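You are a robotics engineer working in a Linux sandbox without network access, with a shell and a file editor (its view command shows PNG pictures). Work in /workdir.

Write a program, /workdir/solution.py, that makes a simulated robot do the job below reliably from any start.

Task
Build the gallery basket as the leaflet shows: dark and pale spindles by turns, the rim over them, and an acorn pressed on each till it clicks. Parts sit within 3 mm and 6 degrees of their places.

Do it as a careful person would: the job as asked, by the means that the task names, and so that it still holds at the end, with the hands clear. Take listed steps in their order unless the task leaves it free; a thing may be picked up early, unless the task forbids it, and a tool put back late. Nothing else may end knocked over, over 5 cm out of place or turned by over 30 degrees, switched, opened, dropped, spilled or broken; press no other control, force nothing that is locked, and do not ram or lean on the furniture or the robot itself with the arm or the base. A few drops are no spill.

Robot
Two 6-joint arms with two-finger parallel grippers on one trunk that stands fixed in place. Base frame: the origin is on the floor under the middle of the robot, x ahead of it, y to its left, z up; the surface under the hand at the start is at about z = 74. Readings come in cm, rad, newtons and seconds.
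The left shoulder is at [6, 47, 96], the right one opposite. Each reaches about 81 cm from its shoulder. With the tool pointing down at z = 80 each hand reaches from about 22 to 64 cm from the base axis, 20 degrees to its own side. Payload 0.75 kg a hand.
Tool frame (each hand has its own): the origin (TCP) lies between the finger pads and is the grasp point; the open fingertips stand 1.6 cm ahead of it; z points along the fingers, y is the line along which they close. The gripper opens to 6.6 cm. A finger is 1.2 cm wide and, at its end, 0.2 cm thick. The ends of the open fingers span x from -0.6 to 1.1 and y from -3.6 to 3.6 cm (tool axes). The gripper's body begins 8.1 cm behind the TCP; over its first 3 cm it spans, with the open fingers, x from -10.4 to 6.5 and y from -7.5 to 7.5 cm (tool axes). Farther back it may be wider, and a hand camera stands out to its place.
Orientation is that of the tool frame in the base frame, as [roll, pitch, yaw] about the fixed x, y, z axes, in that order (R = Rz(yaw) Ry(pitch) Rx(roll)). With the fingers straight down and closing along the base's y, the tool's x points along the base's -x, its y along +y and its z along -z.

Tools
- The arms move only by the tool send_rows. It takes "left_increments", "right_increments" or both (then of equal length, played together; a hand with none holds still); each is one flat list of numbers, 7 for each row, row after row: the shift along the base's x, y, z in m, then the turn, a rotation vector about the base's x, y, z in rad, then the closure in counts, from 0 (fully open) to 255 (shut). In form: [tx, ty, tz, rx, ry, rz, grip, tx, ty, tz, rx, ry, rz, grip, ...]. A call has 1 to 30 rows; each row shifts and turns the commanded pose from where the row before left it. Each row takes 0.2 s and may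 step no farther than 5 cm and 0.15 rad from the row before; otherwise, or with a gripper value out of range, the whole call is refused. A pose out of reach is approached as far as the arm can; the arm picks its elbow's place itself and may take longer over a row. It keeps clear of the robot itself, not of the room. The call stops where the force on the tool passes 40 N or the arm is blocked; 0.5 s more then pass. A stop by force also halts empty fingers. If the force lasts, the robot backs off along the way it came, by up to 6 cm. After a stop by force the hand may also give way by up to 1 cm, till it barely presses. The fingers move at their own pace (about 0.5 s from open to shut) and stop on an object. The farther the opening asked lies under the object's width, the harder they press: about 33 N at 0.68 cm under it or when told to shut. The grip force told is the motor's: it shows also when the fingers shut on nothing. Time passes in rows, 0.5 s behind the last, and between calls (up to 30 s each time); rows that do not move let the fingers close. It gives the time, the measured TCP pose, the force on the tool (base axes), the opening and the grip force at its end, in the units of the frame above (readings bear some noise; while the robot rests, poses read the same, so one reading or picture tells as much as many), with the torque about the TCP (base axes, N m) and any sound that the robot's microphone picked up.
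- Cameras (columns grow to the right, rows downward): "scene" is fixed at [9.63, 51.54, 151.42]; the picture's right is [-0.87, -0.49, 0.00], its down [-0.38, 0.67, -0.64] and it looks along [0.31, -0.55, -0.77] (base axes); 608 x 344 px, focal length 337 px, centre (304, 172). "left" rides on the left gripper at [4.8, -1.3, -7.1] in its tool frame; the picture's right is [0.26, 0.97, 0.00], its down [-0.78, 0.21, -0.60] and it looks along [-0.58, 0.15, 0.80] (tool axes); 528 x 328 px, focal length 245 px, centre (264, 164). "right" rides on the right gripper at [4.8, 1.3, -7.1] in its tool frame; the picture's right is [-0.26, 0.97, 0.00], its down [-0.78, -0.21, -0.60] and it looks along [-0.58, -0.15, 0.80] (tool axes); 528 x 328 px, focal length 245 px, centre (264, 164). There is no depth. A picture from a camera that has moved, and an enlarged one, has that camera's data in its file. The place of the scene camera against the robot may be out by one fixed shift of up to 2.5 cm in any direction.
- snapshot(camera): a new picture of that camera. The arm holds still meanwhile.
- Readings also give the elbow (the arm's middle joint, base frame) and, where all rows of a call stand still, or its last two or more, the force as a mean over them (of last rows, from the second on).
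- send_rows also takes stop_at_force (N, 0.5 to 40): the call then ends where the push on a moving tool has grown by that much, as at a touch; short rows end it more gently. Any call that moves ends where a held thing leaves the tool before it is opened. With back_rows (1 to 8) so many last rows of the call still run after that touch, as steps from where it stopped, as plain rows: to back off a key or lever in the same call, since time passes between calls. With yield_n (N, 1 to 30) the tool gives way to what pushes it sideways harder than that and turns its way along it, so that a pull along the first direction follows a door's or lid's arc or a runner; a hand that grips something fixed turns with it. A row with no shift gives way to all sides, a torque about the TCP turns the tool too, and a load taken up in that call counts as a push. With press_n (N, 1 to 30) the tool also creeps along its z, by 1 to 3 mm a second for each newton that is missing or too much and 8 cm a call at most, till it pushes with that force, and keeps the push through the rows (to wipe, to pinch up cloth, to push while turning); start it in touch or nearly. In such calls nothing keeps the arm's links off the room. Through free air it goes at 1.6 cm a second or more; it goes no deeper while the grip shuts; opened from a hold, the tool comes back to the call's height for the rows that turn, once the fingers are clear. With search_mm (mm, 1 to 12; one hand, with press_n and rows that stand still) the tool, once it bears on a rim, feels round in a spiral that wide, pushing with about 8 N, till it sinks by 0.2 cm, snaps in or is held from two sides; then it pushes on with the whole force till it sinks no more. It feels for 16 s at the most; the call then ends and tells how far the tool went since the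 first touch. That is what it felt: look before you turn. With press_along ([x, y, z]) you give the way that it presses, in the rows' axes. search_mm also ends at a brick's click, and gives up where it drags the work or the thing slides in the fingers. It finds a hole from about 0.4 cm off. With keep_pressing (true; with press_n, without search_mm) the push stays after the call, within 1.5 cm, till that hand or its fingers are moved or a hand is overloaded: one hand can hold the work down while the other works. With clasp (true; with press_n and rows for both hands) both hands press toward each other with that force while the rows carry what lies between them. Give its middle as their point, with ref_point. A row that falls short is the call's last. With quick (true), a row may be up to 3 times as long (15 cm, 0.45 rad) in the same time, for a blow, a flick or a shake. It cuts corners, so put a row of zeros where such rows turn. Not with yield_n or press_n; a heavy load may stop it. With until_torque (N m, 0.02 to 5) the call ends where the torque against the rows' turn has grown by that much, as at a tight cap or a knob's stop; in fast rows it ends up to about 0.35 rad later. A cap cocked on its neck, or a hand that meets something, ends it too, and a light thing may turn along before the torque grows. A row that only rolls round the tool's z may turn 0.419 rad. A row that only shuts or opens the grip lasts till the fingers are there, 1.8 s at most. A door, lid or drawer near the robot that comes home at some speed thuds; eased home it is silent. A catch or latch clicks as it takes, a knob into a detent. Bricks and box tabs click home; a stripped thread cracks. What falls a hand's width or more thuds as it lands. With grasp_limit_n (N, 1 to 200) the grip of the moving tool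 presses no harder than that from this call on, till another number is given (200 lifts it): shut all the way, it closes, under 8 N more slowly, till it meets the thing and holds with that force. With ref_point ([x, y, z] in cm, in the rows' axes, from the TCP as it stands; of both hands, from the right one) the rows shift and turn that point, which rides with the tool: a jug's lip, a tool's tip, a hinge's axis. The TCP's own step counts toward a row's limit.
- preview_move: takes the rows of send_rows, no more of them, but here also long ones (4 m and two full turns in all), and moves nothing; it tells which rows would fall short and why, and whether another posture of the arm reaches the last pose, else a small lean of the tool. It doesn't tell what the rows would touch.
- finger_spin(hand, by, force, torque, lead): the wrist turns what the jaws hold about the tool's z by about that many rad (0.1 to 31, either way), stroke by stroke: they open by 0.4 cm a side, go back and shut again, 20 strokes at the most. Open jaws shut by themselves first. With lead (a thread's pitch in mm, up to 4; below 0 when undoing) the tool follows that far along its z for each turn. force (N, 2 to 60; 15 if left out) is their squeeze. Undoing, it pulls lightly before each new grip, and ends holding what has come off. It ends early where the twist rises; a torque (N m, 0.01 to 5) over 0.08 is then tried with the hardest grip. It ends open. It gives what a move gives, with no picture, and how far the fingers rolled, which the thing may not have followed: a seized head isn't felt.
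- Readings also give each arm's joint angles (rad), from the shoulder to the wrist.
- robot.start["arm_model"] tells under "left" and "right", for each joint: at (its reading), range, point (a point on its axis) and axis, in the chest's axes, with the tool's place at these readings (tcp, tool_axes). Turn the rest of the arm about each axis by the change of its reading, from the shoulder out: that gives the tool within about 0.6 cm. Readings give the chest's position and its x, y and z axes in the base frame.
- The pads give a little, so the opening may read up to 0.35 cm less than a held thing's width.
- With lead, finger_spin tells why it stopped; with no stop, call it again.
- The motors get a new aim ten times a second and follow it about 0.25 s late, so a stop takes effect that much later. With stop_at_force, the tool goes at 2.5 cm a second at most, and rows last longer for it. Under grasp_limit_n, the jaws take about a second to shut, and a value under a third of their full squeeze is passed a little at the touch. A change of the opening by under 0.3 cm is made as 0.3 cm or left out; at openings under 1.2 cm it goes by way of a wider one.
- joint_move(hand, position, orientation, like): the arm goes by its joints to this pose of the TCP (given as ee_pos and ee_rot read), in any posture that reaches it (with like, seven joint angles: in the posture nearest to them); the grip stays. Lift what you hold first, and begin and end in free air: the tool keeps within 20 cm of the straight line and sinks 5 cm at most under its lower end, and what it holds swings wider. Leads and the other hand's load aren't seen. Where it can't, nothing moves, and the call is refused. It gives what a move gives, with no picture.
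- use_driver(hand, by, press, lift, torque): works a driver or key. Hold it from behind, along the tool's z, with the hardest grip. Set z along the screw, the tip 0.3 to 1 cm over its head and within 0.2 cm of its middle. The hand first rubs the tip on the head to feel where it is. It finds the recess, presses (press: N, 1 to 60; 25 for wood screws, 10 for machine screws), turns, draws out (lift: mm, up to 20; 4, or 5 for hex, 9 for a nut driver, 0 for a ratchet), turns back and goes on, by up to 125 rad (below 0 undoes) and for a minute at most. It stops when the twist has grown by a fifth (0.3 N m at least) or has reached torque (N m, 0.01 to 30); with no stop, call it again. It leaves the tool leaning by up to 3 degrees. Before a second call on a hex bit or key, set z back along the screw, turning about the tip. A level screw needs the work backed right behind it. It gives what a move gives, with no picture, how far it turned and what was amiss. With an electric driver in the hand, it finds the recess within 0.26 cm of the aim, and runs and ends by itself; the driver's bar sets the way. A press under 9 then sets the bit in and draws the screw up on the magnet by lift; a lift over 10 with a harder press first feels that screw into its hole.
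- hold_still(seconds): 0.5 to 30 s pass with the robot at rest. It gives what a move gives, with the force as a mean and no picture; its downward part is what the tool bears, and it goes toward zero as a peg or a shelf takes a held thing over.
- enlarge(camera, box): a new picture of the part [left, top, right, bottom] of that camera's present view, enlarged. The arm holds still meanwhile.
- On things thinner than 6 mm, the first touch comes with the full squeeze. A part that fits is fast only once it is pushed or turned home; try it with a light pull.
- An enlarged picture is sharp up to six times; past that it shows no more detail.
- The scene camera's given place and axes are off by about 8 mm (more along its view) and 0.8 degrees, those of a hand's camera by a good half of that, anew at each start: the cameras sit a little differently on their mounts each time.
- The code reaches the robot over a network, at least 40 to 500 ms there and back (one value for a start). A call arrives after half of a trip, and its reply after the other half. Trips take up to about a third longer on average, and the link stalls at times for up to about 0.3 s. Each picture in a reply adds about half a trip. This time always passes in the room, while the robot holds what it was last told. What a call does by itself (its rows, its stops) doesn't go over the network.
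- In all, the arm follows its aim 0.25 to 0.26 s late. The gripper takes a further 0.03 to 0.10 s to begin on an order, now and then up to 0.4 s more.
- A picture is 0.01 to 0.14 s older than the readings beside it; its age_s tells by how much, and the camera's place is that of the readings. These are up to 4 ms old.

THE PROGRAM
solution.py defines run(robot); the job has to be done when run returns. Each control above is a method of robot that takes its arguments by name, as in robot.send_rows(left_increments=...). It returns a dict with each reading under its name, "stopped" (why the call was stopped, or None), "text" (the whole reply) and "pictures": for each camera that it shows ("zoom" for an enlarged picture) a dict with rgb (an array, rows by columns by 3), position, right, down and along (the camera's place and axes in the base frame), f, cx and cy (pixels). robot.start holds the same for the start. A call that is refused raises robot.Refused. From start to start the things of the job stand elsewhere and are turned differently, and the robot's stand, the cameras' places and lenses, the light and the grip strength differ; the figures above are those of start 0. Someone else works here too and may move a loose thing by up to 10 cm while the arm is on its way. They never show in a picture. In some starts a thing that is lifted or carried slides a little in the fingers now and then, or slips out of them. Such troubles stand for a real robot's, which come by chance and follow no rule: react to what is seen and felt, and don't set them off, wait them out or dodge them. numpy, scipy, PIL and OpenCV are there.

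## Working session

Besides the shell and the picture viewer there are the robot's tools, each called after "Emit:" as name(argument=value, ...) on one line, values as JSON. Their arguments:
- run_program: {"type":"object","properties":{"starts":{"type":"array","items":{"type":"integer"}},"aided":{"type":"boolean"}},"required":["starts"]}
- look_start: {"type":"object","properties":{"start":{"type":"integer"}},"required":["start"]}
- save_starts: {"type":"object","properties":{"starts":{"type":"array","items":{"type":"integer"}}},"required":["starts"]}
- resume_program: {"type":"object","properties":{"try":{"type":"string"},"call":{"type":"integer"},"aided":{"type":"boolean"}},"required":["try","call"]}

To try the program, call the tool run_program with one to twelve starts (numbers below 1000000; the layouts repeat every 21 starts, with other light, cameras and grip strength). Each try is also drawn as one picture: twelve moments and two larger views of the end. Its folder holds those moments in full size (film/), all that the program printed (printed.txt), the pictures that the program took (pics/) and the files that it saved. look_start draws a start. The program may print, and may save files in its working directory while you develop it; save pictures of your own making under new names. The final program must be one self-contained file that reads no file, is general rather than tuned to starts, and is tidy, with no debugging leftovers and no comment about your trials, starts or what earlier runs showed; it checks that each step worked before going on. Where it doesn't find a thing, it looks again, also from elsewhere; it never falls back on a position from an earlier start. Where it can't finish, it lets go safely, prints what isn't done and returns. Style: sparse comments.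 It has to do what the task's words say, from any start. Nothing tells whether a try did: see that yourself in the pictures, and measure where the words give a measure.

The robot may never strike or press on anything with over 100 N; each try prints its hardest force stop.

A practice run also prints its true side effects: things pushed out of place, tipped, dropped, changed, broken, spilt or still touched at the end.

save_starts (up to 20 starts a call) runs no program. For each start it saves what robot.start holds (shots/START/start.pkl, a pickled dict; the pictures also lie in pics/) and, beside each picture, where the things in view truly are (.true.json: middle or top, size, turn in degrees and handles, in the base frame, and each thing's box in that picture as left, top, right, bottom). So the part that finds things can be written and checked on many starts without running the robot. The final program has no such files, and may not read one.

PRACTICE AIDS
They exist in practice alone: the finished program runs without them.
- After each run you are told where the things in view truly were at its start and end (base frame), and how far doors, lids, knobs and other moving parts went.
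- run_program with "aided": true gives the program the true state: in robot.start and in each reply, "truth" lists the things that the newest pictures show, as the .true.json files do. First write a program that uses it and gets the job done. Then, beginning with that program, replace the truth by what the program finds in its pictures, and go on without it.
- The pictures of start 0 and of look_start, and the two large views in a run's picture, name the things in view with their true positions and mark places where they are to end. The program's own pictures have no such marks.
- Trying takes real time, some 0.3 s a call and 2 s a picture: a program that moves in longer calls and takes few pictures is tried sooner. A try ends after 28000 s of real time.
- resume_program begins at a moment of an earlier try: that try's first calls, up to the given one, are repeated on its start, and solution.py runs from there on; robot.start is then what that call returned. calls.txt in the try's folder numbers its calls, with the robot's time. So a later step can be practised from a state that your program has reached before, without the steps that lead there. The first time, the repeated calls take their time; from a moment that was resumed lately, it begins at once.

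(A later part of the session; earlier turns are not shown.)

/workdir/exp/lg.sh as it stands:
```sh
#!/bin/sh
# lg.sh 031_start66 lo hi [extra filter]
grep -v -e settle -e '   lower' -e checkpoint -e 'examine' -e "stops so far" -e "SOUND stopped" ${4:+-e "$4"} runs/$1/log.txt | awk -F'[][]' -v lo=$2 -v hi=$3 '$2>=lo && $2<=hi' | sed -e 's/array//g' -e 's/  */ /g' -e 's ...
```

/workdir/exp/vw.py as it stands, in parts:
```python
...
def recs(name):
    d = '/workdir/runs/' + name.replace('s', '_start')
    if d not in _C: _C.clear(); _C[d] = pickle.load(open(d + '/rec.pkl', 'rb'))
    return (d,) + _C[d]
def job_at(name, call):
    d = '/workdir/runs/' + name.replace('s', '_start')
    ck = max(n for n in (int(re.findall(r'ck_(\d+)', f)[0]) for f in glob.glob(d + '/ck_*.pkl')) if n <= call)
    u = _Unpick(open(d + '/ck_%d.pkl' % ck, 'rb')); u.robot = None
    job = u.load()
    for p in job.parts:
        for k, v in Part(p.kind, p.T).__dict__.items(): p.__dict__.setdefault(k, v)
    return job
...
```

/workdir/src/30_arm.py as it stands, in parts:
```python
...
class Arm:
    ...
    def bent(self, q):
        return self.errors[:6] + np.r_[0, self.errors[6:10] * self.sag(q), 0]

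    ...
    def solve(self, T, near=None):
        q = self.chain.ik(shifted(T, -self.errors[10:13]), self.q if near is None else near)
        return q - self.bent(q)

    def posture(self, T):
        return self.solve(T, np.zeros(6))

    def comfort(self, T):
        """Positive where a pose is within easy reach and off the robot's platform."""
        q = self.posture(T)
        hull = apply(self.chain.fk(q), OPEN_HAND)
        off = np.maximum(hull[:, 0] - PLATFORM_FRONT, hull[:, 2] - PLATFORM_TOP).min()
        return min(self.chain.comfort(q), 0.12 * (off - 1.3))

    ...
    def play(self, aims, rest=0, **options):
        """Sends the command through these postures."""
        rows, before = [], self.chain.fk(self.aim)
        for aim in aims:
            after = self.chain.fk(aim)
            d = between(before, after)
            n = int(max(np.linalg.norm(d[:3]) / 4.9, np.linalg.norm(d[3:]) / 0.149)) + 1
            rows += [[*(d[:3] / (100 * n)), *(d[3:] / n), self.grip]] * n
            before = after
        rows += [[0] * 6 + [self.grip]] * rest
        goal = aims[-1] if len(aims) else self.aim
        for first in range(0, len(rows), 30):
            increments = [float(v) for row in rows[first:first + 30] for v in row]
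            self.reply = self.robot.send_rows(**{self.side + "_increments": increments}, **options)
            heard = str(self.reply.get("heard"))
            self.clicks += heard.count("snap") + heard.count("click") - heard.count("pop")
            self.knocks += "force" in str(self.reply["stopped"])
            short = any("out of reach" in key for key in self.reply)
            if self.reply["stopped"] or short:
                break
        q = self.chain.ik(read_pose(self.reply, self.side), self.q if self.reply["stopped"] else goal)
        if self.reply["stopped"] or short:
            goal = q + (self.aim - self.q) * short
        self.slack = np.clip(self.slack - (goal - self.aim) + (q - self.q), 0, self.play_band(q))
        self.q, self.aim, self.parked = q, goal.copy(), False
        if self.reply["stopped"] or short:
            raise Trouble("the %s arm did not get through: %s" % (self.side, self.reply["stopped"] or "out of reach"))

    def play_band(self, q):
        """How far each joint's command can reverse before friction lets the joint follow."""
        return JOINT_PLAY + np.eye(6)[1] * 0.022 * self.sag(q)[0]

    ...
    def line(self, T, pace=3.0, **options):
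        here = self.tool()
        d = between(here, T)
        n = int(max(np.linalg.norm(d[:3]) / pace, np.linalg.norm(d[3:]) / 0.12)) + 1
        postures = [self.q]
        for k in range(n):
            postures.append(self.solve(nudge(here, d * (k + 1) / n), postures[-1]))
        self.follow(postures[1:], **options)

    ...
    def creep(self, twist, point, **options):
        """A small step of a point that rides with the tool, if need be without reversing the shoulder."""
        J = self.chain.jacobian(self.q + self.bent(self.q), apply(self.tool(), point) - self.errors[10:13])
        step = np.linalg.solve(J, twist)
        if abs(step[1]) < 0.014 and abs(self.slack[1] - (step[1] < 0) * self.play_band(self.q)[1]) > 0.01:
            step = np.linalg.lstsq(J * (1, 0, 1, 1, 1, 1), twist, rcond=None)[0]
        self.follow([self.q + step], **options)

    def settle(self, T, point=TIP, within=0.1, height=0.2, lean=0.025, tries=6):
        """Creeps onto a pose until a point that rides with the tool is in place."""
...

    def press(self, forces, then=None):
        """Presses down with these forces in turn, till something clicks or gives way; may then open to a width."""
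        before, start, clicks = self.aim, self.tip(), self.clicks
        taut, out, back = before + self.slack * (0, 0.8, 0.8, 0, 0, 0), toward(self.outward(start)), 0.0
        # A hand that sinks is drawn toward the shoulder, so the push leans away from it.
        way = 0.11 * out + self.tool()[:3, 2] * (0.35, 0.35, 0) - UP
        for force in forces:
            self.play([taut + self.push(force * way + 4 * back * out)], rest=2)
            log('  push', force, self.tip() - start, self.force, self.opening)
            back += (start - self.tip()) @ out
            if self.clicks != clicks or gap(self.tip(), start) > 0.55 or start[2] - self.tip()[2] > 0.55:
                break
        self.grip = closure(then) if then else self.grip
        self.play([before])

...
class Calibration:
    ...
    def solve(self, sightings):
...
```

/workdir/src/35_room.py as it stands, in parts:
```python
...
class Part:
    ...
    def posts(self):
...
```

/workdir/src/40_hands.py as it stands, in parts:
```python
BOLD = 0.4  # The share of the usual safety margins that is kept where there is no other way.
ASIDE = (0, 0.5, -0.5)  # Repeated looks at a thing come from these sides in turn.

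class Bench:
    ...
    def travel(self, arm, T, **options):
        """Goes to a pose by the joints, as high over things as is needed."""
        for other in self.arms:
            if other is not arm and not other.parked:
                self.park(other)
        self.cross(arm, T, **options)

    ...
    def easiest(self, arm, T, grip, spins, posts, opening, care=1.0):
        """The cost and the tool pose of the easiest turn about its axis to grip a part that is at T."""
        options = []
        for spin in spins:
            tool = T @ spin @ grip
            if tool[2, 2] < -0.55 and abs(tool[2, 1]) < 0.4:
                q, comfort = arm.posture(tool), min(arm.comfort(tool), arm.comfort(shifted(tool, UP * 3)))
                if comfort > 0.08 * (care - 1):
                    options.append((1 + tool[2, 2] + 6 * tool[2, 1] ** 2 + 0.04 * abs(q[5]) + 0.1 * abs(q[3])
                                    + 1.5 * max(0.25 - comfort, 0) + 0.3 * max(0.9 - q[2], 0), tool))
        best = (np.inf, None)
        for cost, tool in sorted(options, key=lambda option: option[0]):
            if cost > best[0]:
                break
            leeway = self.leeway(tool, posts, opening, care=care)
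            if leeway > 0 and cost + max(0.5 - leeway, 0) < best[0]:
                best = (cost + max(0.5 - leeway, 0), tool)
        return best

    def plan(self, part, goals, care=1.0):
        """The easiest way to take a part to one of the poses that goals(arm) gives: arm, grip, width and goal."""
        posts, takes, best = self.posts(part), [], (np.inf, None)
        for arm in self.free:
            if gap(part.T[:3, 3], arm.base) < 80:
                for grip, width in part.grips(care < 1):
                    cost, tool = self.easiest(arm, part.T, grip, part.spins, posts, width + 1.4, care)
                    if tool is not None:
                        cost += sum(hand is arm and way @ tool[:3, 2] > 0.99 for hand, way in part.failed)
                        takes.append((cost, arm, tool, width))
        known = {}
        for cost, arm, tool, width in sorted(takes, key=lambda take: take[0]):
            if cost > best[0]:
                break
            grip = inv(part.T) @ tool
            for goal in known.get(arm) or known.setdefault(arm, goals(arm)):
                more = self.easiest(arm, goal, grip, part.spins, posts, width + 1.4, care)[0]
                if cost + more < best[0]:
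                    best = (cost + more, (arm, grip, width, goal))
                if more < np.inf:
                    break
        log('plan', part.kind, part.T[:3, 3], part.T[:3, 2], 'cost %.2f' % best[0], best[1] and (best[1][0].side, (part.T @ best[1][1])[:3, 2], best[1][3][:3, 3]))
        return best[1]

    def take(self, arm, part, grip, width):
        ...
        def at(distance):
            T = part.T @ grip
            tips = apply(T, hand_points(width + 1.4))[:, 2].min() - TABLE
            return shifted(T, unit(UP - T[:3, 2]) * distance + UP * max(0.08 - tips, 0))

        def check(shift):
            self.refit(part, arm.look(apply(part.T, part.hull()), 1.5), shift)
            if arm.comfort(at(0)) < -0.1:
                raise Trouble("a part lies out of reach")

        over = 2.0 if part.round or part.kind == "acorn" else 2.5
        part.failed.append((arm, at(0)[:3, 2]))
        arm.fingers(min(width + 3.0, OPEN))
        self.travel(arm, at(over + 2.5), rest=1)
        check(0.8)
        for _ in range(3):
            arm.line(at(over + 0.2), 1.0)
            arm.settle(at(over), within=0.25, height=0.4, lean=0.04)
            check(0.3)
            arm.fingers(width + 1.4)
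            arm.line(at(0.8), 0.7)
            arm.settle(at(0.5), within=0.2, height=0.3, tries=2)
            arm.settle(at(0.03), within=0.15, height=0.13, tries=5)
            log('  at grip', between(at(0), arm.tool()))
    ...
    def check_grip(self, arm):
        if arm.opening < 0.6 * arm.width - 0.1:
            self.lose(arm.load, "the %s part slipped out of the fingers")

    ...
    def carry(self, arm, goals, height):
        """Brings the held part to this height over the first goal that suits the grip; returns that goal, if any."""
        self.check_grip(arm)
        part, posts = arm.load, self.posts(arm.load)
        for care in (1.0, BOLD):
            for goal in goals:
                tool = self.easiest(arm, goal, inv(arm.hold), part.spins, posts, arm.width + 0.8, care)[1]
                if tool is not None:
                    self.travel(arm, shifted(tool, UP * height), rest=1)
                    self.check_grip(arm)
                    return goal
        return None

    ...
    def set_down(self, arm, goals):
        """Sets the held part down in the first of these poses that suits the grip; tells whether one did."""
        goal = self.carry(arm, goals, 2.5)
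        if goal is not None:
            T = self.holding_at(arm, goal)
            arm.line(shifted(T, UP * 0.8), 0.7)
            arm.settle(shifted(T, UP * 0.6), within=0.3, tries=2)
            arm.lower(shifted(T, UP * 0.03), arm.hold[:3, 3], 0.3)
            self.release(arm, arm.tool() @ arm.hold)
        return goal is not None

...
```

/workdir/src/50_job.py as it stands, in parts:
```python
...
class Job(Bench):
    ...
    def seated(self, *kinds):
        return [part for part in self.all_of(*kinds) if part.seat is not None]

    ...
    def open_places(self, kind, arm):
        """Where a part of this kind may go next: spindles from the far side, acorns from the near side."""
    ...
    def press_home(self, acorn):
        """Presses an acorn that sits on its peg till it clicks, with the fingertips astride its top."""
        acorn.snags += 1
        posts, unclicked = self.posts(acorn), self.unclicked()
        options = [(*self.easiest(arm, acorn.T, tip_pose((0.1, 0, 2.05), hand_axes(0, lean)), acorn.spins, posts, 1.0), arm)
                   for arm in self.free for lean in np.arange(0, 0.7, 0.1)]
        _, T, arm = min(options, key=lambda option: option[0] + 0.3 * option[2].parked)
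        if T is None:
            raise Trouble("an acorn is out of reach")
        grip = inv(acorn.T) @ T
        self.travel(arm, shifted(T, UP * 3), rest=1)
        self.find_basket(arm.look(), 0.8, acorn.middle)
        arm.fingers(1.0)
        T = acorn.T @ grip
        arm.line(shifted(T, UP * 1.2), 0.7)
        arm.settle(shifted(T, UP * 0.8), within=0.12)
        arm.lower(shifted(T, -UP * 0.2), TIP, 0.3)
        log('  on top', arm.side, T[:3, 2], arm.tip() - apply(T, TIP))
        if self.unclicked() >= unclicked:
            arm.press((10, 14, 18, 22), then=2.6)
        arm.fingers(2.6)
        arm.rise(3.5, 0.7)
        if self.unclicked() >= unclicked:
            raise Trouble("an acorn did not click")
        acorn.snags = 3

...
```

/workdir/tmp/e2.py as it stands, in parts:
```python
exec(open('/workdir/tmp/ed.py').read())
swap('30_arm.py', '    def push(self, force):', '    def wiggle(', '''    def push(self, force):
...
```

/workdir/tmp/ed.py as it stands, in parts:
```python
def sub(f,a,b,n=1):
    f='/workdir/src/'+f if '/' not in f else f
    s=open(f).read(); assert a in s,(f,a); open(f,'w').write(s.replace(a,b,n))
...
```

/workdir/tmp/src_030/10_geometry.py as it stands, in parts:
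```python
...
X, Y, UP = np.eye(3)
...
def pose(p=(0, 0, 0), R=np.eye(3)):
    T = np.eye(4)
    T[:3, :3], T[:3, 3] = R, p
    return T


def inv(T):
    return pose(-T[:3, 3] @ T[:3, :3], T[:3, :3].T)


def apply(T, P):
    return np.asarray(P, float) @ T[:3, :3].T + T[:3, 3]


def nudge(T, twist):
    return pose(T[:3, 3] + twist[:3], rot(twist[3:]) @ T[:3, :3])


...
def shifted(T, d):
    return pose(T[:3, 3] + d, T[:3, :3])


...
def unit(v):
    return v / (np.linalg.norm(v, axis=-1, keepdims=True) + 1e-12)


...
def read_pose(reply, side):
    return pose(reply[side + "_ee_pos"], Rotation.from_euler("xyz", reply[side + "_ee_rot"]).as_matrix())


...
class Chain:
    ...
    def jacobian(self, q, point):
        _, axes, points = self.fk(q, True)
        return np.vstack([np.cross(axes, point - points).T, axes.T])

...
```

```bash
cd /workdir && exp/lg.sh 031_start13 556 594; exp/lg.sh 031_start13 623 640; cat > tmp/t.py <<'E'
exec(open('/workdir/exp/vw.py').read())
np.set_printoptions(precision=2)
d, start, rec, base = recs('031s13')
for c in range(598, 616):
    n, kw, r = rec[c - 1]
    if n != 'send_rows': print(c, n); continue
    side = 'left' if 'left_increments' in kw else 'right'
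    rows = np.array(kw[side + '_increments']).reshape(-1, 7)
    M = read_pose(r, side)
    print(c, side, len(rows), rows[:, :6].sum(0) * (100, 100, 100, 1, 1, 1), M[:3, 3], M[:3, 2], r[side + '_joint angles'])
E
python3 tmp/t.py
```

```text
[557] basket [-0.05 0.04 0.07 -0. -0. -0. ] share 0.85 n 233 doubt 0.065
[561] basket [-0.03 0.02 0.03 -0. -0. 0. ] share 0.68 n 132 doubt 0.049
[565] in hand [ 0.22 -0.04 -0.07 0. 0.03 -0. ] shares [0.86] 197
[568] hover [-0.05 0.01 0.35]
[570] entered 3
[571] seated 0.0618795565822694
[575] check pale [-0.04 0.01 0.01 0. 0. -0. ] share 0.96 n 218
[575] plan pale [52.29 36.73 74.9 ] [0. 0. 1.] cost 0.02 ('left', ([ 0., 0., -1.]), ([34.59, 7.85, 74.73]))
[578] refit pale [-0.13 -0.09 0.01 -0. 0. -0. ] share 0.86 n 102
[581] refit pale [-0.01 0.02 -0.01 0. -0. -0. ] share 0.95 n 155
[587] at grip [0.04 0.02 0.02 0. 0. 0. ]
[588] gripped 0.67 [ 0.04 0.05 -0.01 0. 0. 0. ]
[594] basket [ 0.08 -0.01 0.13 -0. 0. 0. ] share 0.87 n 175 doubt 0.035
[623] in hand [ 3.4 -0.01 -0.6 0. 0.41 -0. ] shares [0.15 0.88] 197
[629] hover [0.02 0.07 0.39]
[635] missed
[637] basket [-0.09 0.08 0.03 -0.01 -0. 0. ] share 0.60 n 143 doubt 0.058
[638] in hand [ 0.29 0.04 -0.14 -0. 0.04 0. ] shares [0.89] 200
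598 left 1 [-0.16  0.19 -0.97  0.01  0.01  0.  ] [40.2  -1.5  85.43] [-0.04 -0.06 -1.  ] [0.934, 1.042, 0.0, 0.552, 0.068, 1.527, -2.745]
599 left 1 [ 0.02 -0.08  0.24  0.    0.   -0.  ] [40.12 -1.4  85.45] [-0.04 -0.05 -1.  ] [0.934, 1.04, 0.0, 0.553, 0.068, 1.531, -2.745]
600 left 1 [ 0.1  -0.2   0.37 -0.   -0.   -0.  ] [40.27 -1.6  85.78] [-0.05 -0.05 -1.  ] [0.934, 1.063, 0.0, 0.496, 0.068, 1.566, -2.742]
601 left 2 [-0.01  0.01 -0.45  0.    0.    0.  ] [40.35 -1.73 85.75] [-0.04 -0.06 -1.  ] [0.934, 1.072, 0.0, 0.482, 0.068, 1.567, -2.742]
602 left 1 [ 0.1  -0.15  0.43 -0.   -0.   -0.  ] [40.33 -1.71 85.8 ] [-0.05 -0.05 -1.  ] [0.934, 1.08, 0.0, 0.463, 0.068, 1.581, -2.74]
603 left 13 [-0.  0.  0.  0. -0.  0.] [40.36 -1.95 85.81] [-0.05 -0.05 -1.  ] [0.935, 1.117, 0.0, 0.389, 0.066, 1.62, -2.742]
604 left 2 [-0.03  0.05 -0.4   0.    0.    0.  ] [40.46 -2.01 85.77] [-0.04 -0.05 -1.  ] [0.935, 1.122, 0.0, 0.38, 0.068, 1.621, -2.742]
605 left 1 [ 0.17 -0.16  0.38 -0.   -0.   -0.  ] [40.52 -2.13 85.45] [-0.05 -0.05 -1.  ] [0.935, 1.169, 0.0, 0.298, 0.068, 1.662, -2.738]
606 left 4 [ 0.03 -0.03  2.67 -0.   -0.   -0.01] [40.28 -1.7  85.82] [-0.06 -0.03 -1.  ] [0.935, 1.187, 0.0, 0.25, 0.068, 1.717, -2.737]
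607 snapshot
608 enlarge
609 left 1 [ 0.18 -0.27  0.6  -0.02 -0.01  0.  ] [40.36 -1.81 86.2 ] [-0.06 -0.04 -1.  ] [0.935, 1.204, 0.0, 0.201, 0.068, 1.74, -2.733]
610 left 19 [-50.25  71.3  -16.84   0.09  -0.04   0.08] [19.21 28.04 82.63] [-0.01 -0.04 -1.  ] [0.935, -0.059, 0.0, 2.543, 0.052, 0.628, -2.758]
611 left 6 [-0.06 -0.24  2.75 -0.    0.01 -0.01] [18.96 28.29 84.74] [-0.02 -0.04 -1.  ] [0.93, -0.134, 0.0, 2.52, 0.059, 0.74, -2.775]
612 left 1 [ 0.26 -0.35  0.76 -0.03 -0.02  0.  ] [19.25 27.98 85.54] [-0.   -0.06 -1.  ] [0.93, -0.168, 0.0, 2.519, 0.056, 0.744, -2.773]
613 left 26 [ 16.12 -22.21   7.6   -0.13   0.41   2.78] [35.81  5.55 93.28] [ 0.05 -0.2  -0.98] [0.916, 0.442, 0.0, 1.391, 0.091, 1.117, 0.038]
614 left 3 [-1.01  1.31 -4.7   0.15  0.09 -0.01] [34.69  6.97 88.63] [-0.03 -0.04 -1.  ] [0.927, 0.546, 0.0, 1.363, 0.056, 1.22, 0.058]
615 snapshot
```

```bash
cd /workdir && cat > tmp/t.py <<'E'
exec(open('/workdir/exp/vw.py').read())
np.set_printoptions(precision=2)
job = job_at('031s13', 590)
arm = job.left; part = arm.load
print(job.dish.T[:3,3], job.site, arm.errors[:6], [(p.kind, p.seat) for p in job.seated('dark','pale')])
for goal in job.open_places(part.kind, arm):
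    for care in (1, BOLD):
        cost, tool = job.easiest(arm, goal, inv(arm.hold), part.spins, job.posts(part), arm.width + 0.8, care)
        print(goal[:3,3], care, cost, tool is not None and (tool[:3,3], tool[:3,2], arm.posture(tool), arm.posture(shifted(tool, UP*3)), arm.comfort(shifted(tool, UP*3))))
E
python3 tmp/t.py; exp/lg.sh 031_start13 470 557
```

```text
[33.05  0.26 74.03] [32.5  1.  74. ] [-0.02  0.    0.    0.07  0.01 -0.  ] [('dark', np.int64(1)), ('dark', np.int64(5)), ('dark', np.int64(7)), ('dark', np.int64(3)), ('pale', np.int64(4)), ('pale', np.int64(6))]
[40.64 -1.29 74.77] 1 0.6266621966547701 (array([40.36, -1.13, 84.06]), array([ 0.01, -0.01, -1.  ]), array([-0.94,  1.25,  0.37, -0.07,  1.5 ,  2.74]), array([-0.94,  1.25,  0.27, -0.07,  1.61,  2.74]), np.float64(0.015986066840175284))
[40.64 -1.29 74.77] 0.4 0.6266621966547701 (array([40.36, -1.13, 84.06]), array([ 0.01, -0.01, -1.  ]), array([-0.94,  1.25,  0.37, -0.07,  1.5 ,  2.74]), array([-0.94,  1.25,  0.27, -0.07,  1.61,  2.74]), np.float64(0.015986066840175284))
[34.59  7.85 74.73] 1 0.008432571815685479 (array([34.72,  7.64, 84.02]), array([ 0.,  0., -1.]), array([-0.93,  0.79,  1.23, -0.06,  1.1 , -0.05]), array([-0.93,  0.75,  1.2 , -0.06,  1.18, -0.05]), np.float64(0.6657505306431549))
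[34.59  7.85 74.73] 0.4 0.008432571815685479 (array([34.72,  7.64, 84.02]), array([ 0.,  0., -1.]), array([-0.93,  0.79,  1.23, -0.06,  1.1 , -0.05]), array([-0.93,  0.75,  1.2 , -0.06,  1.18, -0.05]), np.float64(0.6657505306431549))
[470] search pale [[53.5, 41.5, 74.9, 0.0, 0.0, 1.0], [46.0, 21.5, 74.9, 0.0, 0.0, 1.0], [52.5, 37.0, 74.9, 0.0, 0.0, 1.0]] 1
[470] plan pale [46. 21.5 74.9] [0. 0. 1.] cost 0.11 ('left', ([ 0.26, -0.15, -0.96]), ([31.64, -7.24, 74.74]))
[474] refit pale [-0.21 -0.07 -0.08 -0.02 -0.03 -0. ] share 0.91 n 193
[478] refit pale [ 0.01 -0.04 -0.1 -0. -0.01 0. ] share 0.85 n 192
[485] at grip [ 0.09 -0.01 0.02 0.02 0.02 0. ]
[486] gripped 0.67 [ 0.12 -0.05 0.04 0.02 0.02 0. ]
[491] basket [-0.04 0.1 0.1 -0. 0. -0.02] share 0.85 n 209 doubt 0.070
[495] basket [-0.03 0.03 -0.03 -0. -0. -0.01] share 0.77 n 125 doubt 0.050
[499] in hand [ 0.03 0.12 0.18 -0.03 0.02 0. ] shares [0.83] 202
[506] hover [ 0.02 -0.01 0.68]
[511] missed
[513] basket [-0.04 0.05 0.1 -0. -0. -0.01] share 0.80 n 198 doubt 0.071
[517] basket [ 0.02 -0.03 -0.03 -0. -0. 0. ] share 0.76 n 131 doubt 0.045
[521] in hand [-0.13 -0.09 0.1 0.02 0.03 -0. ] shares [0.89] 203
[526] hover [-0.05 -0.01 0.3 ]
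[532] missed
[534] basket [-0.09 -0.03 0.1 -0. -0. -0. ] share 0.87 n 227 doubt 0.077
[538] basket [-0.06 -0.12 0.02 -0. -0. 0. ] share 0.66 n 113 doubt 0.071
[542] in hand [ 0.29 0.05 -0.13 -0. 0.04 0. ] shares [0.88] 206
[549] hover [ 0.2 -0.01 0.35]
[555] missed
[557] basket [-0.05 0.04 0.07 -0. -0. -0. ] share 0.85 n 233 doubt 0.065
```

```bash
cd /workdir && cat exp/pushes.py; python3 exp/pushes.py 030; python3 exp/pushes.py 031
```

```text
import sys, glob, pickle, re, numpy as np
from scipy.spatial.transform import Rotation
np.set_printoptions(precision=2, suppress=True, linewidth=200)
rows = []
for d in sorted(sum([glob.glob('/workdir/runs/%s_*' % r) for r in sys.argv[1:]], [])):
    start, rec, base = pickle.load(open(d + '/rec.pkl', 'rb'))
    lines = [l for l in open(d + '/log.txt') if 'settle' not in l]
    top = False; seq = 0
    for k, l in enumerate(lines):
        if 'on top' in l: top = True
        if 'checkpoint' in l: top = False
        m = re.match(r'\[(\d+)\] +push (\d+) \[(.*?)\] \[(.*?)\]', l)
        if not m: continue
        c = int(m[1]); name, kw, r = rec[c - base - 1]
        side = 'left' if 'left_increments' in kw else 'right'
        p = np.array(r[side + '_ee_pos']); sh = np.array([6, 47 if side == 'left' else -47])
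        out = p[:2] - sh; reach = np.linalg.norm(out); out /= reach; tan = np.array([-out[1], out[0]])
        R = Rotation.from_euler('xyz', r[side + '_ee_rot']).as_matrix()
        dr, F = np.array(m[3].split(), float), np.array(m[4].split(), float)
        rows.append((int(d.split('start')[1]), c, top, int(m[2]), reach, R[:2, 2] @ out, R[:2, 2] @ tan, abs(R[:2, 1] @ out), dr[:2] @ out, dr[:2] @ tan, dr[2], F[:2] @ out, F[:2] @ tan, F[2], 'snap' in str(r.get('heard'))))
A = np.array(rows, float); np.save('/workdir/tmp/pushes.npy', A)
print('start call top force reach leanR leanT |y.out| dR dT dz FR FT Fz snap')
for top in (0, 1):
    for f in sorted(set(A[A[:, 2] == top, 3])):
        B = A[(A[:, 2] == top) & (A[:, 3] == f)]
        print(top, f, len(B), 'mean', B[:, 4:].mean(0), 'sd', B[:, 8:].std(0))
B = A[(A[:, 2] == 0) & (A[:, 3] == 8)]
for lo, hi in ((0, 52), (52, 56), (56, 60), (60, 80)):
    C = B[(B[:, 4] > lo) & (B[:, 4] <= hi)]; print(lo, hi, len(C), C[:, 4:].mean(0))
print(A[A[:, 2] == 0][:, [0, 1, 3, 4, 5, 8, 9, 10, 11, 13, 14]][:70])
start call top force reach leanR leanT |y.out| dR dT dz FR FT Fz snap
0 8.0 80 mean [54.17  0.08 -0.    0.08 -0.15  0.02 -0.21  6.51 -0.16 13.42  0.5 ] sd [0.12 0.06 0.11 3.43 0.43 1.55 0.5 ]
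0 12.0 39 mean [53.14  0.05  0.    0.09 -0.26  0.04 -0.4   6.56 -0.11 15.51  0.46] sd [0.12 0.09 0.16 4.55 0.43 1.94 0.5 ]
0 16.0 17 mean [52.92  0.04  0.    0.07 -0.34  0.01 -0.5   7.48 -0.29 18.11  0.35] sd [0.13 0.09 0.13 4.8  0.61 1.92 0.48]
1 10.0 16 mean [53.19  0.08 -0.    0.05 -0.38  0.04 -0.59  4.21  0.04 14.58  0.5 ] sd [0.31 0.1  0.55 2.13 0.41 2.72 0.5 ]
1 14.0 4 mean [50.11  0.   -0.02  0.05 -0.17  0.12 -0.43  6.98 -0.46 19.23  1.  ] sd [0.06 0.08 0.04 1.13 0.94 0.69 0.  ]
0 52 34 [49.58 -0.04 -0.01  0.07 -0.11  0.04 -0.18  5.08 -0.18 13.57  0.38]
52 56 19 [53.75  0.08 -0.    0.1  -0.14  0.01 -0.19  6.57 -0.08 13.38  0.58]
56 60 13 [58.35  0.18  0.02  0.13 -0.22  0.   -0.27  8.12 -0.25 13.04  0.46]
60 80 14 [62.    0.27  0.    0.05 -0.21  0.02 -0.24  8.4  -0.13 13.47  0.71]
[[  54.    632.      8.     49.28   -0.11   -0.08    0.04   -0.21    2.99   12.22    1.  ]
 [  54.    667.      8.     49.63   -0.1    -0.06    0.04   -0.17    5.15   14.42    1.  ]
 [  54.    702.      8.     53.57    0.08   -0.18    0.01   -0.1     5.97   13.52    1.  ]
 [  54.    738.      8.     49.87   -0.13   -0.25    0.04   -0.23    9.22   17.5     1.  ]
 [  54.    770.      8.     53.72    0.18   -0.23    0.07   -0.11    9.72   11.83    0.  ]
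 [  54.    771.     12.     53.6     0.17   -0.35    0.14   -0.2     4.67   11.61    1.  ]
 [  54.    800.      8.     52.31    0.04   -0.24    0.07   -0.11   -0.15   11.85    0.  ]
 [  54.    801.     12.     52.31    0.05   -0.24    0.14   -0.21    7.81   16.73    1.  ]
 [  54.    865.      8.     58.6     0.17   -0.22    0.02   -0.14    7.84   15.54    1.  ]
 [  54.    950.      8.     60.13    0.17   -0.27    0.01   -0.43    0.57   10.98    0.  ]
 [  54.    951.     12.     60.04    0.18   -0.36   -0.02   -0.54   12.75   18.26    1.  ]
 [  56.    651.      8.     50.84   -0.09   -0.1    -0.02   -0.11   -1.17   13.45    1.  ]
 [  56.    685.      8.     51.61    0.06   -0.06    0.03   -0.12    4.44   13.89    1.  ]
 [  56.    718.      8.     54.19    0.1    -0.09   -0.04   -0.17    5.55   14.53    1.  ]
 [  56.    753.      8.     52.16   -0.04   -0.02    0.02   -0.06   12.62   11.91    0.  ]
 [  56.    754.     12.     52.13   -0.04   -0.06    0.02   -0.08   12.27   15.96    0.  ]
 [  56.    755.     16.     51.98   -0.05   -0.21    0.07   -0.15    4.01   15.53    1.  ]
 [  56.    806.      8.     54.24    0.11    0.02   -0.07   -0.08    7.47   14.44    0.  ]
 [  56.    807.     12.     54.11    0.11   -0.12   -0.06   -0.2    11.36   19.5     1.  ]
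 [  56.    874.      8.     59.87    0.21   -0.17   -0.     -0.12    9.28   14.55    1.  ]
 [  56.    934.      8.     57.14    0.19   -0.15   -0.07   -0.24    7.53   13.16    1.  ]
 [  56.   1015.      8.     62.47    0.28   -0.16   -0.02   -0.17   12.64   14.93    1.  ]
 [  57.    674.      8.     48.5    -0.1    -0.07    0.04   -0.25    4.45   13.37    0.  ]
 [  57.    675.     12.     48.44   -0.1    -0.13    0.04   -0.43    4.29   14.33    1.  ]
 [  57.    706.      8.     49.8    -0.11   -0.13    0.01   -0.32    7.62   13.87    0.  ]
 [  57.    707.     12.     49.77   -0.11   -0.16    0.08   -0.36    3.11   15.57    0.  ]
 [  57.    708.     16.     49.7    -0.11   -0.24    0.01   -0.52    1.36   18.3     1.  ]
 [  57.    739.      8.     51.87   -0.1    -0.05    0.05   -0.24    5.96   13.45    0.  ]
 [  57.    740.     12.     51.75   -0.1    -0.17    0.1    -0.63    7.68   17.26    0.  ]
 [  57.    838.      8.     54.95    0.47   -0.34   -0.02   -0.14    8.13   14.88    1.  ]
 [  57.    879.      8.     57.71    0.16   -0.08    0.06   -0.4     4.54   12.96    0.  ]
 [  57.    880.     12.     57.56    0.15   -0.24    0.07   -0.53    8.03   16.33    1.  ]
 [  57.    913.      8.     59.94    0.17   -0.38   -0.08   -0.5    11.38   12.38    0.  ]
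 [  57.    914.     12.     59.87    0.17   -0.45   -0.15   -0.5    19.23   16.5     0.  ]
 [  57.    915.     16.     59.77    0.17   -0.54   -0.18   -0.52   22.05   19.53    0.  ]
 [  57.    968.      8.     62.39    0.27   -0.19    0.05   -0.37   11.94   14.87    1.  ]
 [  57.   1056.      8.     63.08    0.44   -0.23    0.06   -0.17   12.11   13.43    1.  ]
 [  58.    770.      8.     46.59   -0.1    -0.01   -0.03   -0.12    5.81   14.54    0.  ]
 [  58.    771.     12.     46.44   -0.11   -0.18   -0.03   -0.52    3.41   13.12    0.  ]
 [  58.    772.     16.     46.43   -0.11   -0.18   -0.01   -0.6     1.67   15.23    1.  ]
 [  58.    805.      8.     46.06   -0.01   -0.17    0.01   -0.14    9.02   13.52    0.  ]
 [  58.    806.     12.     45.98   -0.01   -0.25    0.     -0.35    3.86   14.87    0.  ]
 [  58.    807.     16.     45.85   -0.01   -0.38   -0.     -0.44    8.89   19.03    0.  ]
 [  58.    853.      8.     50.72   -0.1     0.05    0.     -0.13    1.58   14.33    0.  ]
 [  58.    854.     12.     50.57   -0.1    -0.1    -0.02   -0.53    5.91   15.42    0.  ]
 [  58.    855.     16.     50.6    -0.1    -0.07   -0.05   -0.55    8.27   19.48    0.  ]
 [  58.    905.      8.     51.      0.09   -0.22    0.05   -0.29    3.7    12.31    0.  ]
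 [  58.    906.     12.     50.92    0.09   -0.3     0.06   -0.51    5.6    15.77    0.  ]
 [  58.    907.     16.     50.89    0.09   -0.33    0.06   -0.51    5.08   19.66    0.  ]
 [  58.    960.      8.     55.98    0.05   -0.16   -0.07   -0.36    3.14   12.      1.  ]
 [  58.   1041.      8.     56.62    0.18   -0.31   -0.02   -0.13    8.08    9.72    1.  ]
 [  58.   1104.      8.     60.01    0.16   -0.38   -0.01   -0.36   10.23   12.82    1.  ]
 [  58.   1156.      8.     50.61    0.07   -0.34    0.05   -0.44    3.83   11.43    0.  ]
 [  58.   1157.     12.     50.5     0.07   -0.45    0.14   -0.57    6.1    14.45    0.  ]
 [  59.    622.      8.     49.52   -0.02   -0.15    0.03   -0.24    4.9    15.51    1.  ]
 [  59.    653.      8.     50.2    -0.05   -0.03    0.07   -0.13    3.8    11.65    0.  ]
 [  59.    654.     12.     50.1    -0.05   -0.13    0.07   -0.22    6.26   15.9     1.  ]
 [  59.    685.      8.     49.67   -0.11   -0.03    0.01   -0.13   11.88   17.19    1.  ]
 [  59.    717.      8.     53.34   -0.05    0.02    0.01   -0.18    7.34   14.73    1.  ]
 [  59.    778.      8.     55.5     0.16   -0.12    0.03   -0.17    5.18   15.3     1.  ]
 [  59.    832.      8.     60.8     0.2    -0.22    0.     -0.2     0.58   12.48    1.  ]
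 [  59.    889.      8.     63.02    0.3    -0.08    0.1    -0.12    8.24   12.76    0.  ]
 [  59.    890.     12.     62.81    0.29   -0.29    0.14   -0.25   16.13   17.27    1.  ]
 [  59.    951.      8.     63.43    0.36   -0.1    -0.08   -0.28    7.44   13.36    1.  ]
 [  60.    686.      8.     46.59    0.07   -0.08    0.06   -0.19    3.8    13.09    1.  ]
 [  60.    718.      8.     48.65   -0.12   -0.08    0.07   -0.07    2.78   13.97    0.  ]
 [  60.    719.     12.     48.61   -0.12   -0.11    0.06   -0.25    3.71   17.81    1.  ]
 [  60.    752.      8.     48.82   -0.14    0.03    0.12   -0.13   -0.52   12.74    1.  ]
 [  60.    784.      8.     49.98    0.09   -0.21    0.08   -0.13    4.08   14.2     1.  ]
 [  60.    820.      8.     54.13    0.09   -0.2    -0.01   -0.2     9.79   14.81    1.  ]]
start call top force reach leanR leanT |y.out| dR dT dz FR FT Fz snap
0 8.0 77 mean [53.81  0.05 -0.01  0.06 -0.06  0.02 -0.21  5.27 -0.16 13.56  0.32] sd [0.13 0.05 0.19 4.31 0.4  2.27 0.47]
0 12.0 51 mean [54.48  0.09 -0.01  0.07 -0.11  0.03 -0.34  4.82 -0.17 15.6   0.29] sd [0.08 0.08 0.15 4.94 0.42 2.2  0.46]
0 16.0 31 mean [54.85  0.12 -0.    0.06 -0.14  0.04 -0.41  4.01 -0.31 17.75  0.32] sd [0.08 0.08 0.15 4.67 0.48 3.1  0.47]
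1 10.0 22 mean [55.69  0.16 -0.01  0.05 -0.21  0.05 -0.48  3.11 -0.01 13.91  0.5 ] sd [0.18 0.07 0.35 4.14 0.44 2.99 0.5 ]
1 14.0 8 mean [57.1   0.23 -0.    0.05 -0.13  0.07 -0.46  2.31 -0.13 16.94  0.5 ] sd [0.19 0.1  0.07 3.92 0.64 1.19 0.5 ]
1 18.0 4 mean [55.92  0.19  0.01  0.06 -0.16  0.04 -0.6   1.06 -0.28 18.8   0.75] sd [0.14 0.11 0.07 4.3  0.54 0.5  0.43]
0 52 37 [49.24 -0.07 -0.02  0.05 -0.04  0.02 -0.21  5.53 -0.24 14.    0.38]
52 56 13 [54.01  0.11 -0.    0.06 -0.12  0.02 -0.3   5.34 -0.13 12.98  0.38]
56 60 13 [57.72  0.13  0.    0.07 -0.07  0.02 -0.14  5.51 -0.12 13.23  0.23]
60 80 14 [62.07  0.26  0.01  0.11 -0.06  0.03 -0.2   4.31 -0.04 13.27  0.21]
[[  12.    795.      8.     49.42   -0.02   -0.04   -0.02   -0.14   10.2    11.46    0.  ]
 [  12.    796.     12.     49.43   -0.02   -0.03   -0.01   -0.15    3.84   12.57    0.  ]
 [  12.    797.     16.     49.38   -0.02   -0.08    0.02   -0.34    1.5    13.16    1.  ]
 [  12.    835.      8.     49.94   -0.02   -0.08   -0.     -0.04    8.97   12.03    0.  ]
 [  12.    836.     12.     49.95   -0.02   -0.06    0.     -0.06    6.69   14.63    0.  ]
 [  12.    837.     16.     49.9    -0.01   -0.1     0.02   -0.3     8.97   17.77    1.  ]
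 [  12.    873.      8.     53.62    0.09    0.11   -0.03   -0.21    6.84   14.69    1.  ]
 [  12.    906.      8.     49.61   -0.13   -0.11    0.08   -0.35    9.06   16.91    1.  ]
 [  12.    941.      8.     54.84    0.05   -0.01    0.04   -0.17    8.59   16.42    1.  ]
 [  12.    976.      8.     52.46    0.09   -0.08    0.     -0.34    5.61   12.79    1.  ]
 [  12.   1035.      8.     57.91    0.19   -0.01    0.18   -0.07    0.47   12.11    0.  ]
 [  12.   1036.     12.     57.84    0.19   -0.07    0.16   -0.15    7.58   16.62    1.  ]
 [  12.   1098.      8.     59.53    0.17   -0.17   -0.     -0.16   13.22   16.08    1.  ]
 [  13.   1059.      8.     47.06   -0.15   -0.02   -0.     -0.19    5.97   15.34    1.  ]
 [  13.   1148.      8.     46.35   -0.11   -0.13   -0.02   -0.21    6.5    12.93    0.  ]
 [  13.   1149.     12.     46.38   -0.11   -0.09   -0.05   -0.33    7.05   15.06    1.  ]
 [  13.   1219.      8.     47.96   -0.08   -0.16   -0.03   -0.47    4.88   15.13    1.  ]
 [  13.   1308.      8.     51.52   -0.13    0.04    0.04   -0.09    1.33   14.92    0.  ]
 [  13.   1309.     12.     51.42   -0.13   -0.06    0.01   -0.48   -1.28   15.34    1.  ]
 [  13.   1374.      8.     48.56    0.06   -0.35    0.01   -0.53   -0.43   13.2     0.  ]
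 [  13.   1375.     12.     48.67    0.06   -0.23    0.05   -0.6    -3.11   15.72    0.  ]
 [  13.   1453.      8.     52.26    0.09   -0.12   -0.     -0.28    5.53   14.61    0.  ]
 [  13.   1454.     12.     52.25    0.09   -0.12    0.03   -0.34    3.4    15.92    0.  ]
 [  13.   1455.     16.     52.24    0.09   -0.13    0.01   -0.45    3.79   18.94    0.  ]
 [  13.   1529.      8.     57.23    0.06   -0.11    0.03   -0.11    4.04   13.3     0.  ]
 [  13.   1530.     12.     57.17    0.05   -0.18    0.02   -0.32    3.49   16.58    1.  ]
 [  13.   1590.      8.     61.14    0.14   -0.35    0.03   -0.65    1.39   12.72    0.  ]
 [  16.    723.      8.     46.69   -0.1    -0.04    0.02   -0.15    7.94   15.83    1.  ]
 [  16.    753.      8.     46.62   -0.08    0.02    0.     -0.18    7.01   16.09    1.  ]
 [  16.    844.      8.     51.16   -0.05    0.07    0.02   -0.04    8.23   10.16    0.  ]
 [  16.    845.     12.     51.06   -0.05   -0.04    0.02   -0.23   11.85   14.18    1.  ]
 [  16.    883.      8.     51.26   -0.1     0.16   -0.01   -0.16    5.87   14.2     1.  ]
 [  16.    971.      8.     56.68    0.17    0.08    0.01   -0.08    1.8    13.05    0.  ]
 [  16.    972.     12.     56.67    0.17    0.06   -0.04   -0.19    8.06   18.59    1.  ]
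 [  16.   1087.      8.     48.42   -0.14   -0.03   -0.01   -0.21    5.49   13.92    0.  ]
 [  16.   1088.     12.     48.41   -0.15   -0.04   -0.     -0.29    3.58   17.66    1.  ]
 [  16.   1151.      8.     60.68    0.18    0.04    0.06   -0.07   -2.2    12.45    0.  ]
 [  16.   1152.     12.     60.57    0.17   -0.08    0.12   -0.39    6.28   17.53    1.  ]
 [  16.   1231.      8.     61.38    0.16   -0.05    0.05   -0.12    4.41   19.      1.  ]
 [  55.    637.      8.     47.01   -0.14    0.01    0.01   -0.15    5.31   14.74    1.  ]
 [  55.    721.      8.     47.07   -0.09   -0.03   -0.02   -0.17    6.54   17.51    1.  ]
 [  55.    827.      8.     47.36   -0.11    0.13    0.01   -0.12    4.27   15.73    1.  ]
 [  55.    889.      8.     51.61   -0.11    0.06   -0.     -0.1     3.76   14.98    1.  ]
 [  55.    967.      8.     51.48    0.14   -0.07    0.02   -0.04    7.82   11.23    0.  ]
 [  55.    968.     12.     51.39    0.14   -0.16   -0.06   -0.07    8.81   14.28    0.  ]
 [  55.    969.     16.     51.38    0.14   -0.17   -0.05   -0.12    6.59   14.82    0.  ]
 [  55.   1066.      8.     56.96    0.17   -0.01   -0.01   -0.19    6.67   12.86    0.  ]
 [  55.   1067.     12.     56.8     0.17   -0.17   -0.01   -0.45    2.97   13.35    1.  ]
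 [  55.   1126.      8.     61.22    0.15    0.03   -0.01   -0.19    4.96   13.95    1.  ]
 [  55.   1201.      8.     60.43    0.19   -0.1     0.05   -0.03   14.88   11.3     0.  ]
 [  55.   1202.     12.     60.41    0.19   -0.11    0.04   -0.04    7.84   12.48    0.  ]
 [  55.   1203.     16.     60.37    0.19   -0.15    0.02   -0.15   12.4    15.08    1.  ]
 [  57.    674.      8.     48.05   -0.11   -0.13   -0.01   -0.29    8.01   16.82    0.  ]
 [  57.    675.     12.     48.05   -0.11   -0.12   -0.01   -0.3    -0.31   17.92    0.  ]
 [  57.    676.     16.     48.08   -0.11   -0.09   -0.02   -0.31    0.64   21.93    0.  ]
 [  57.    732.      8.     50.26   -0.11    0.13    0.03   -0.18    6.93   14.61    0.  ]
 [  57.    733.     12.     50.14   -0.11    0.01    0.12   -0.38    4.34   16.15    0.  ]
 [  57.    734.     16.     50.05   -0.11   -0.08    0.04   -0.49    7.07   22.07    1.  ]
 [  57.    771.      8.     51.74   -0.11   -0.13   -0.02   -0.42    4.5    11.18    0.  ]
 [  57.    772.     12.     51.76   -0.11   -0.1    -0.02   -0.43    0.91   16.57    0.  ]
 [  57.    773.     16.     51.82   -0.11   -0.04    0.     -0.42    6.34   21.87    0.  ]
 [  57.    828.      8.     54.85    0.07   -0.04    0.06   -0.04    2.18   13.15    0.  ]
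 [  57.    829.     12.     54.81    0.07   -0.08    0.1    -0.24    6.34   15.97    0.  ]
 [  57.    830.     16.     54.78    0.07   -0.11   -0.01   -0.51    9.62   20.5     1.  ]
 [  57.    867.      8.     57.6     0.07   -0.24    0.04   -0.35   -1.03   10.79    0.  ]
 [  57.    868.     12.     57.64    0.07   -0.2     0.04   -0.36    8.55   19.53    0.  ]
 [  57.    869.     16.     57.71    0.08   -0.11    0.07   -0.35    4.95   23.12    0.  ]
 [  57.    945.      8.     59.94    0.24   -0.19   -0.02   -0.09   12.6     9.17    0.  ]
 [  57.    946.     12.     59.92    0.25   -0.2    -0.06   -0.1    10.3    11.64    0.  ]
 [  57.    947.     16.     59.94    0.25   -0.18   -0.02   -0.16   13.78   15.42    0.  ]]
```

```bash
cd /workdir && cp -r src tmp/src_031 && cat > tmp/e.py <<'E'
exec(open('/workdir/tmp/ed.py').read())
A, H, J = 'src/30_arm.py', 'src/40_hands.py', 'src/50_job.py'
sub(A, "            goal = q + (self.aim - self.q) * short\n", "            goal = q + short * np.sign(q - self.q) * self.play_band(q) / 2\n")
sub(A, """        J = self.chain.jacobian(self.q + self.bent(self.q), apply(self.tool(), point) - self.errors[10:13])
        step = np.linalg.solve(J, twist)
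        if abs(step[1]) < 0.014 and abs(self.slack[1] - (step[1] < 0) * self.play_band(self.q)[1]) > 0.01:
            step""", """        here = self.tool()
        step = self.solve(nudge(here @ pose(point), twist) @ pose(-point)) - self.solve(here)
        if abs(step[1]) < 0.014 and abs(self.slack[1] - (step[1] < 0) * self.play_band(self.q)[1]) > 0.01:
            J = self.chain.jacobian(self.q + self.bent(self.q), apply(here, point) - self.errors[10:13])
            step""")
sub(A, "0.12 * (off - 1.3))", "0.12 * (off - 1.5))")
sub(A, '''    def press(self, forces, then=None):''', '''    def press(self, forces, lean=0.0, then=None):''')
sub(A, "way = 0.11 * out", "way = lean * out")
sub(J, "arm.press((10, 14, 18, 22), then=2.6)", "arm.press((10, 14, 18, 22), 0.11, then=2.6)")
sub(H, """                q, comfort = arm.posture(tool), min(arm.comfort(tool), arm.comfort(shifted(tool, UP * 3)))
""", """                q = arm.posture(tool)
                comfort = min(arm.comfort(shifted(tool, way)) for way in (0, UP * 3, unit(UP - tool[:3, 2]) * 4.5))
""")
sub(H, '''    def plan(self, part, goals, care=1.0):''', '''    def choose(self, arm, part, grip, goals, posts, opening, care):
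        """The cost, the tool pose and the goal that suit this grip best, the first goals being preferred."""
        best = (np.inf, None, None)
        for rank, goal in enumerate(goals):
            if RANK_COST * rank < best[0]:
                cost, tool = self.easiest(arm, goal, grip, part.spins, posts, opening, care)
                if cost + RANK_COST * rank < best[0]:
                    best = (cost + RANK_COST * rank, tool, goal)
        return best

    def plan(self, part, goals, care=1.0):''')
sub(H, """            for goal in known.get(arm) or known.setdefault(arm, goals(arm)):
                more = self.easiest(arm, goal, grip, part.spins, posts, width + 1.4, care)[0]
                if cost + more < best[0]:
                    best = (cost + more, (arm, grip, width, goal))
                if more < np.inf:
                    break
""", """            if arm not in known:
                known[arm] = goals(arm)
            more, _, goal = self.choose(arm, part, grip, known[arm], posts, width + 1.4, care)
            if cost + more < best[0]:
                best = (cost + more, (arm, grip, width, goal))
""")
sub(H, """            for goal in goals:
                tool = self.easiest(arm, goal, inv(arm.hold), part.spins, posts, arm.width + 0.8, care)[1]
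                if tool is not None:
                    self.travel(arm, shifted(tool, UP * height), rest=1)
                    self.check_grip(arm)
                    return goal
""", """            _, tool, goal = self.choose(arm, part, inv(arm.hold), goals, posts, arm.width + 0.8, care)
            if goal is not None:
                self.travel(arm, shifted(tool, UP * height), rest=1)
                self.check_grip(arm)
                return goal
""")
sub(H, "over the first goal that suits the grip", "over the goal that suits the grip best")
sub(H, "in the first of these poses that suits the grip", "in one of these poses that suits the grip")
sub(H, "ASIDE = (", "RANK_COST = 0.2\nASIDE = (")
sub(H, """        self.travel(arm, at(over + 2.5), rest=1)
""", """        self.travel(arm, at(over + 2.5), rest=1)
        arm.settle(at(over + 2.5), within=1.5, height=1.5, lean=0.15, tries=2)
""")
sub(H, "cost += sum(hand is arm and way @ tool[:3, 2] > 0.99 for hand, way in part.failed)", "cost += sum(hand is arm and way @ tool[:3, 2] > 0.99 for hand, way in part.failed)")
E
python3 tmp/e.py; grep -n "failed" src/*.py; exp/lg.sh 031_start58 728 790
```

```text
src/35_room.py:36:        self.spins, self.holes, self.failed = spins(8 if self.round else 36), list(range(8)), []
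src/40_hands.py:171:                        cost += sum(hand is arm and way @ tool[:3, 2] > 0.99 for hand, way in part.failed)
src/40_hands.py:199:        part.failed.append((arm, at(0)[:3, 2]))
src/40_hands.py:221:        arm.load, arm.hold, arm.width, part.failed = part, inv(arm.tool()) @ part.T, arm.opening, []
[728] refit acorn [-0.05 -0.01 -0. 0. -0. -0. ] share 0.90 n 114
[732] at grip [-0.11 -0.01 0.01 -0. -0. -0. ]
[733] gripped 1.65 [-0.13 0.11 -0.05 0. 0. 0.01]
[738] basket [-0.03 0.01 -0.04 0. -0. -0.01] share 0.56 n 103 doubt 0.044
[739] in hand [-0.04 0.03 0.1 -0.01 -0.02 -0. ] shares [0.82] 80
[742] hover [-0.02 -0.04 0.26]
[746] entered 0
[750] push 8 [-0.01 0.11 -0.07] [-0.02 -0.98 17.96] 1.68
[751] push 12 [-0.1 0.01 -0.67] [ 1.9 2.6 19.44] 1.65
[753] in hand [-0.39 -0.09 -0.67 0.01 -0.3 0. ] shares [0.46 0.43 0.43 0.37 0.57 0.33 0.62 0.26 0.36] 68
[753] unclicked at [0.17 0.78 0.28] [-0.11 -0.3 0.95]
[753] SETBACK an acorn is not on its peg
[768] refit acorn [ 0. -0. 0. -0. -0. -0.] share 0.93 n 103
[768] plan acorn [ 34.15 -37.91 74.08] [-0. 0. 1.] cost 0.24 ('right', ([-0.09, -0.04, -0.99]), ([27.93, -6.03, 83.24]))
[771] refit acorn [-0.04 0.03 -0. 0. -0.01 0. ] share 0.90 n 123
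[773] refit acorn [ 0.01 -0.02 -0.01 -0. -0. -0. ] share 0.92 n 119
[776] at grip [ 0.11 -0.08 0.01 0. -0.01 -0. ]
[777] gripped 1.8 [ 0.04 -0.08 -0.1 0. -0. -0. ]
[782] basket [ 0.05 0.05 -0.03 0. -0. -0.01] share 0.59 n 116 doubt 0.043
[783] in hand [ 0.08 0.03 0.03 -0.02 0. -0. ] shares [0.77] 83
[785] hover [-0.08 -0.03 0.38]
[787] entered 0
[789] SOUND heard snap
[789] push 8 [-0.02 -0.01 -0.23] [ 2.83 6.28 15.05] 1.77
```

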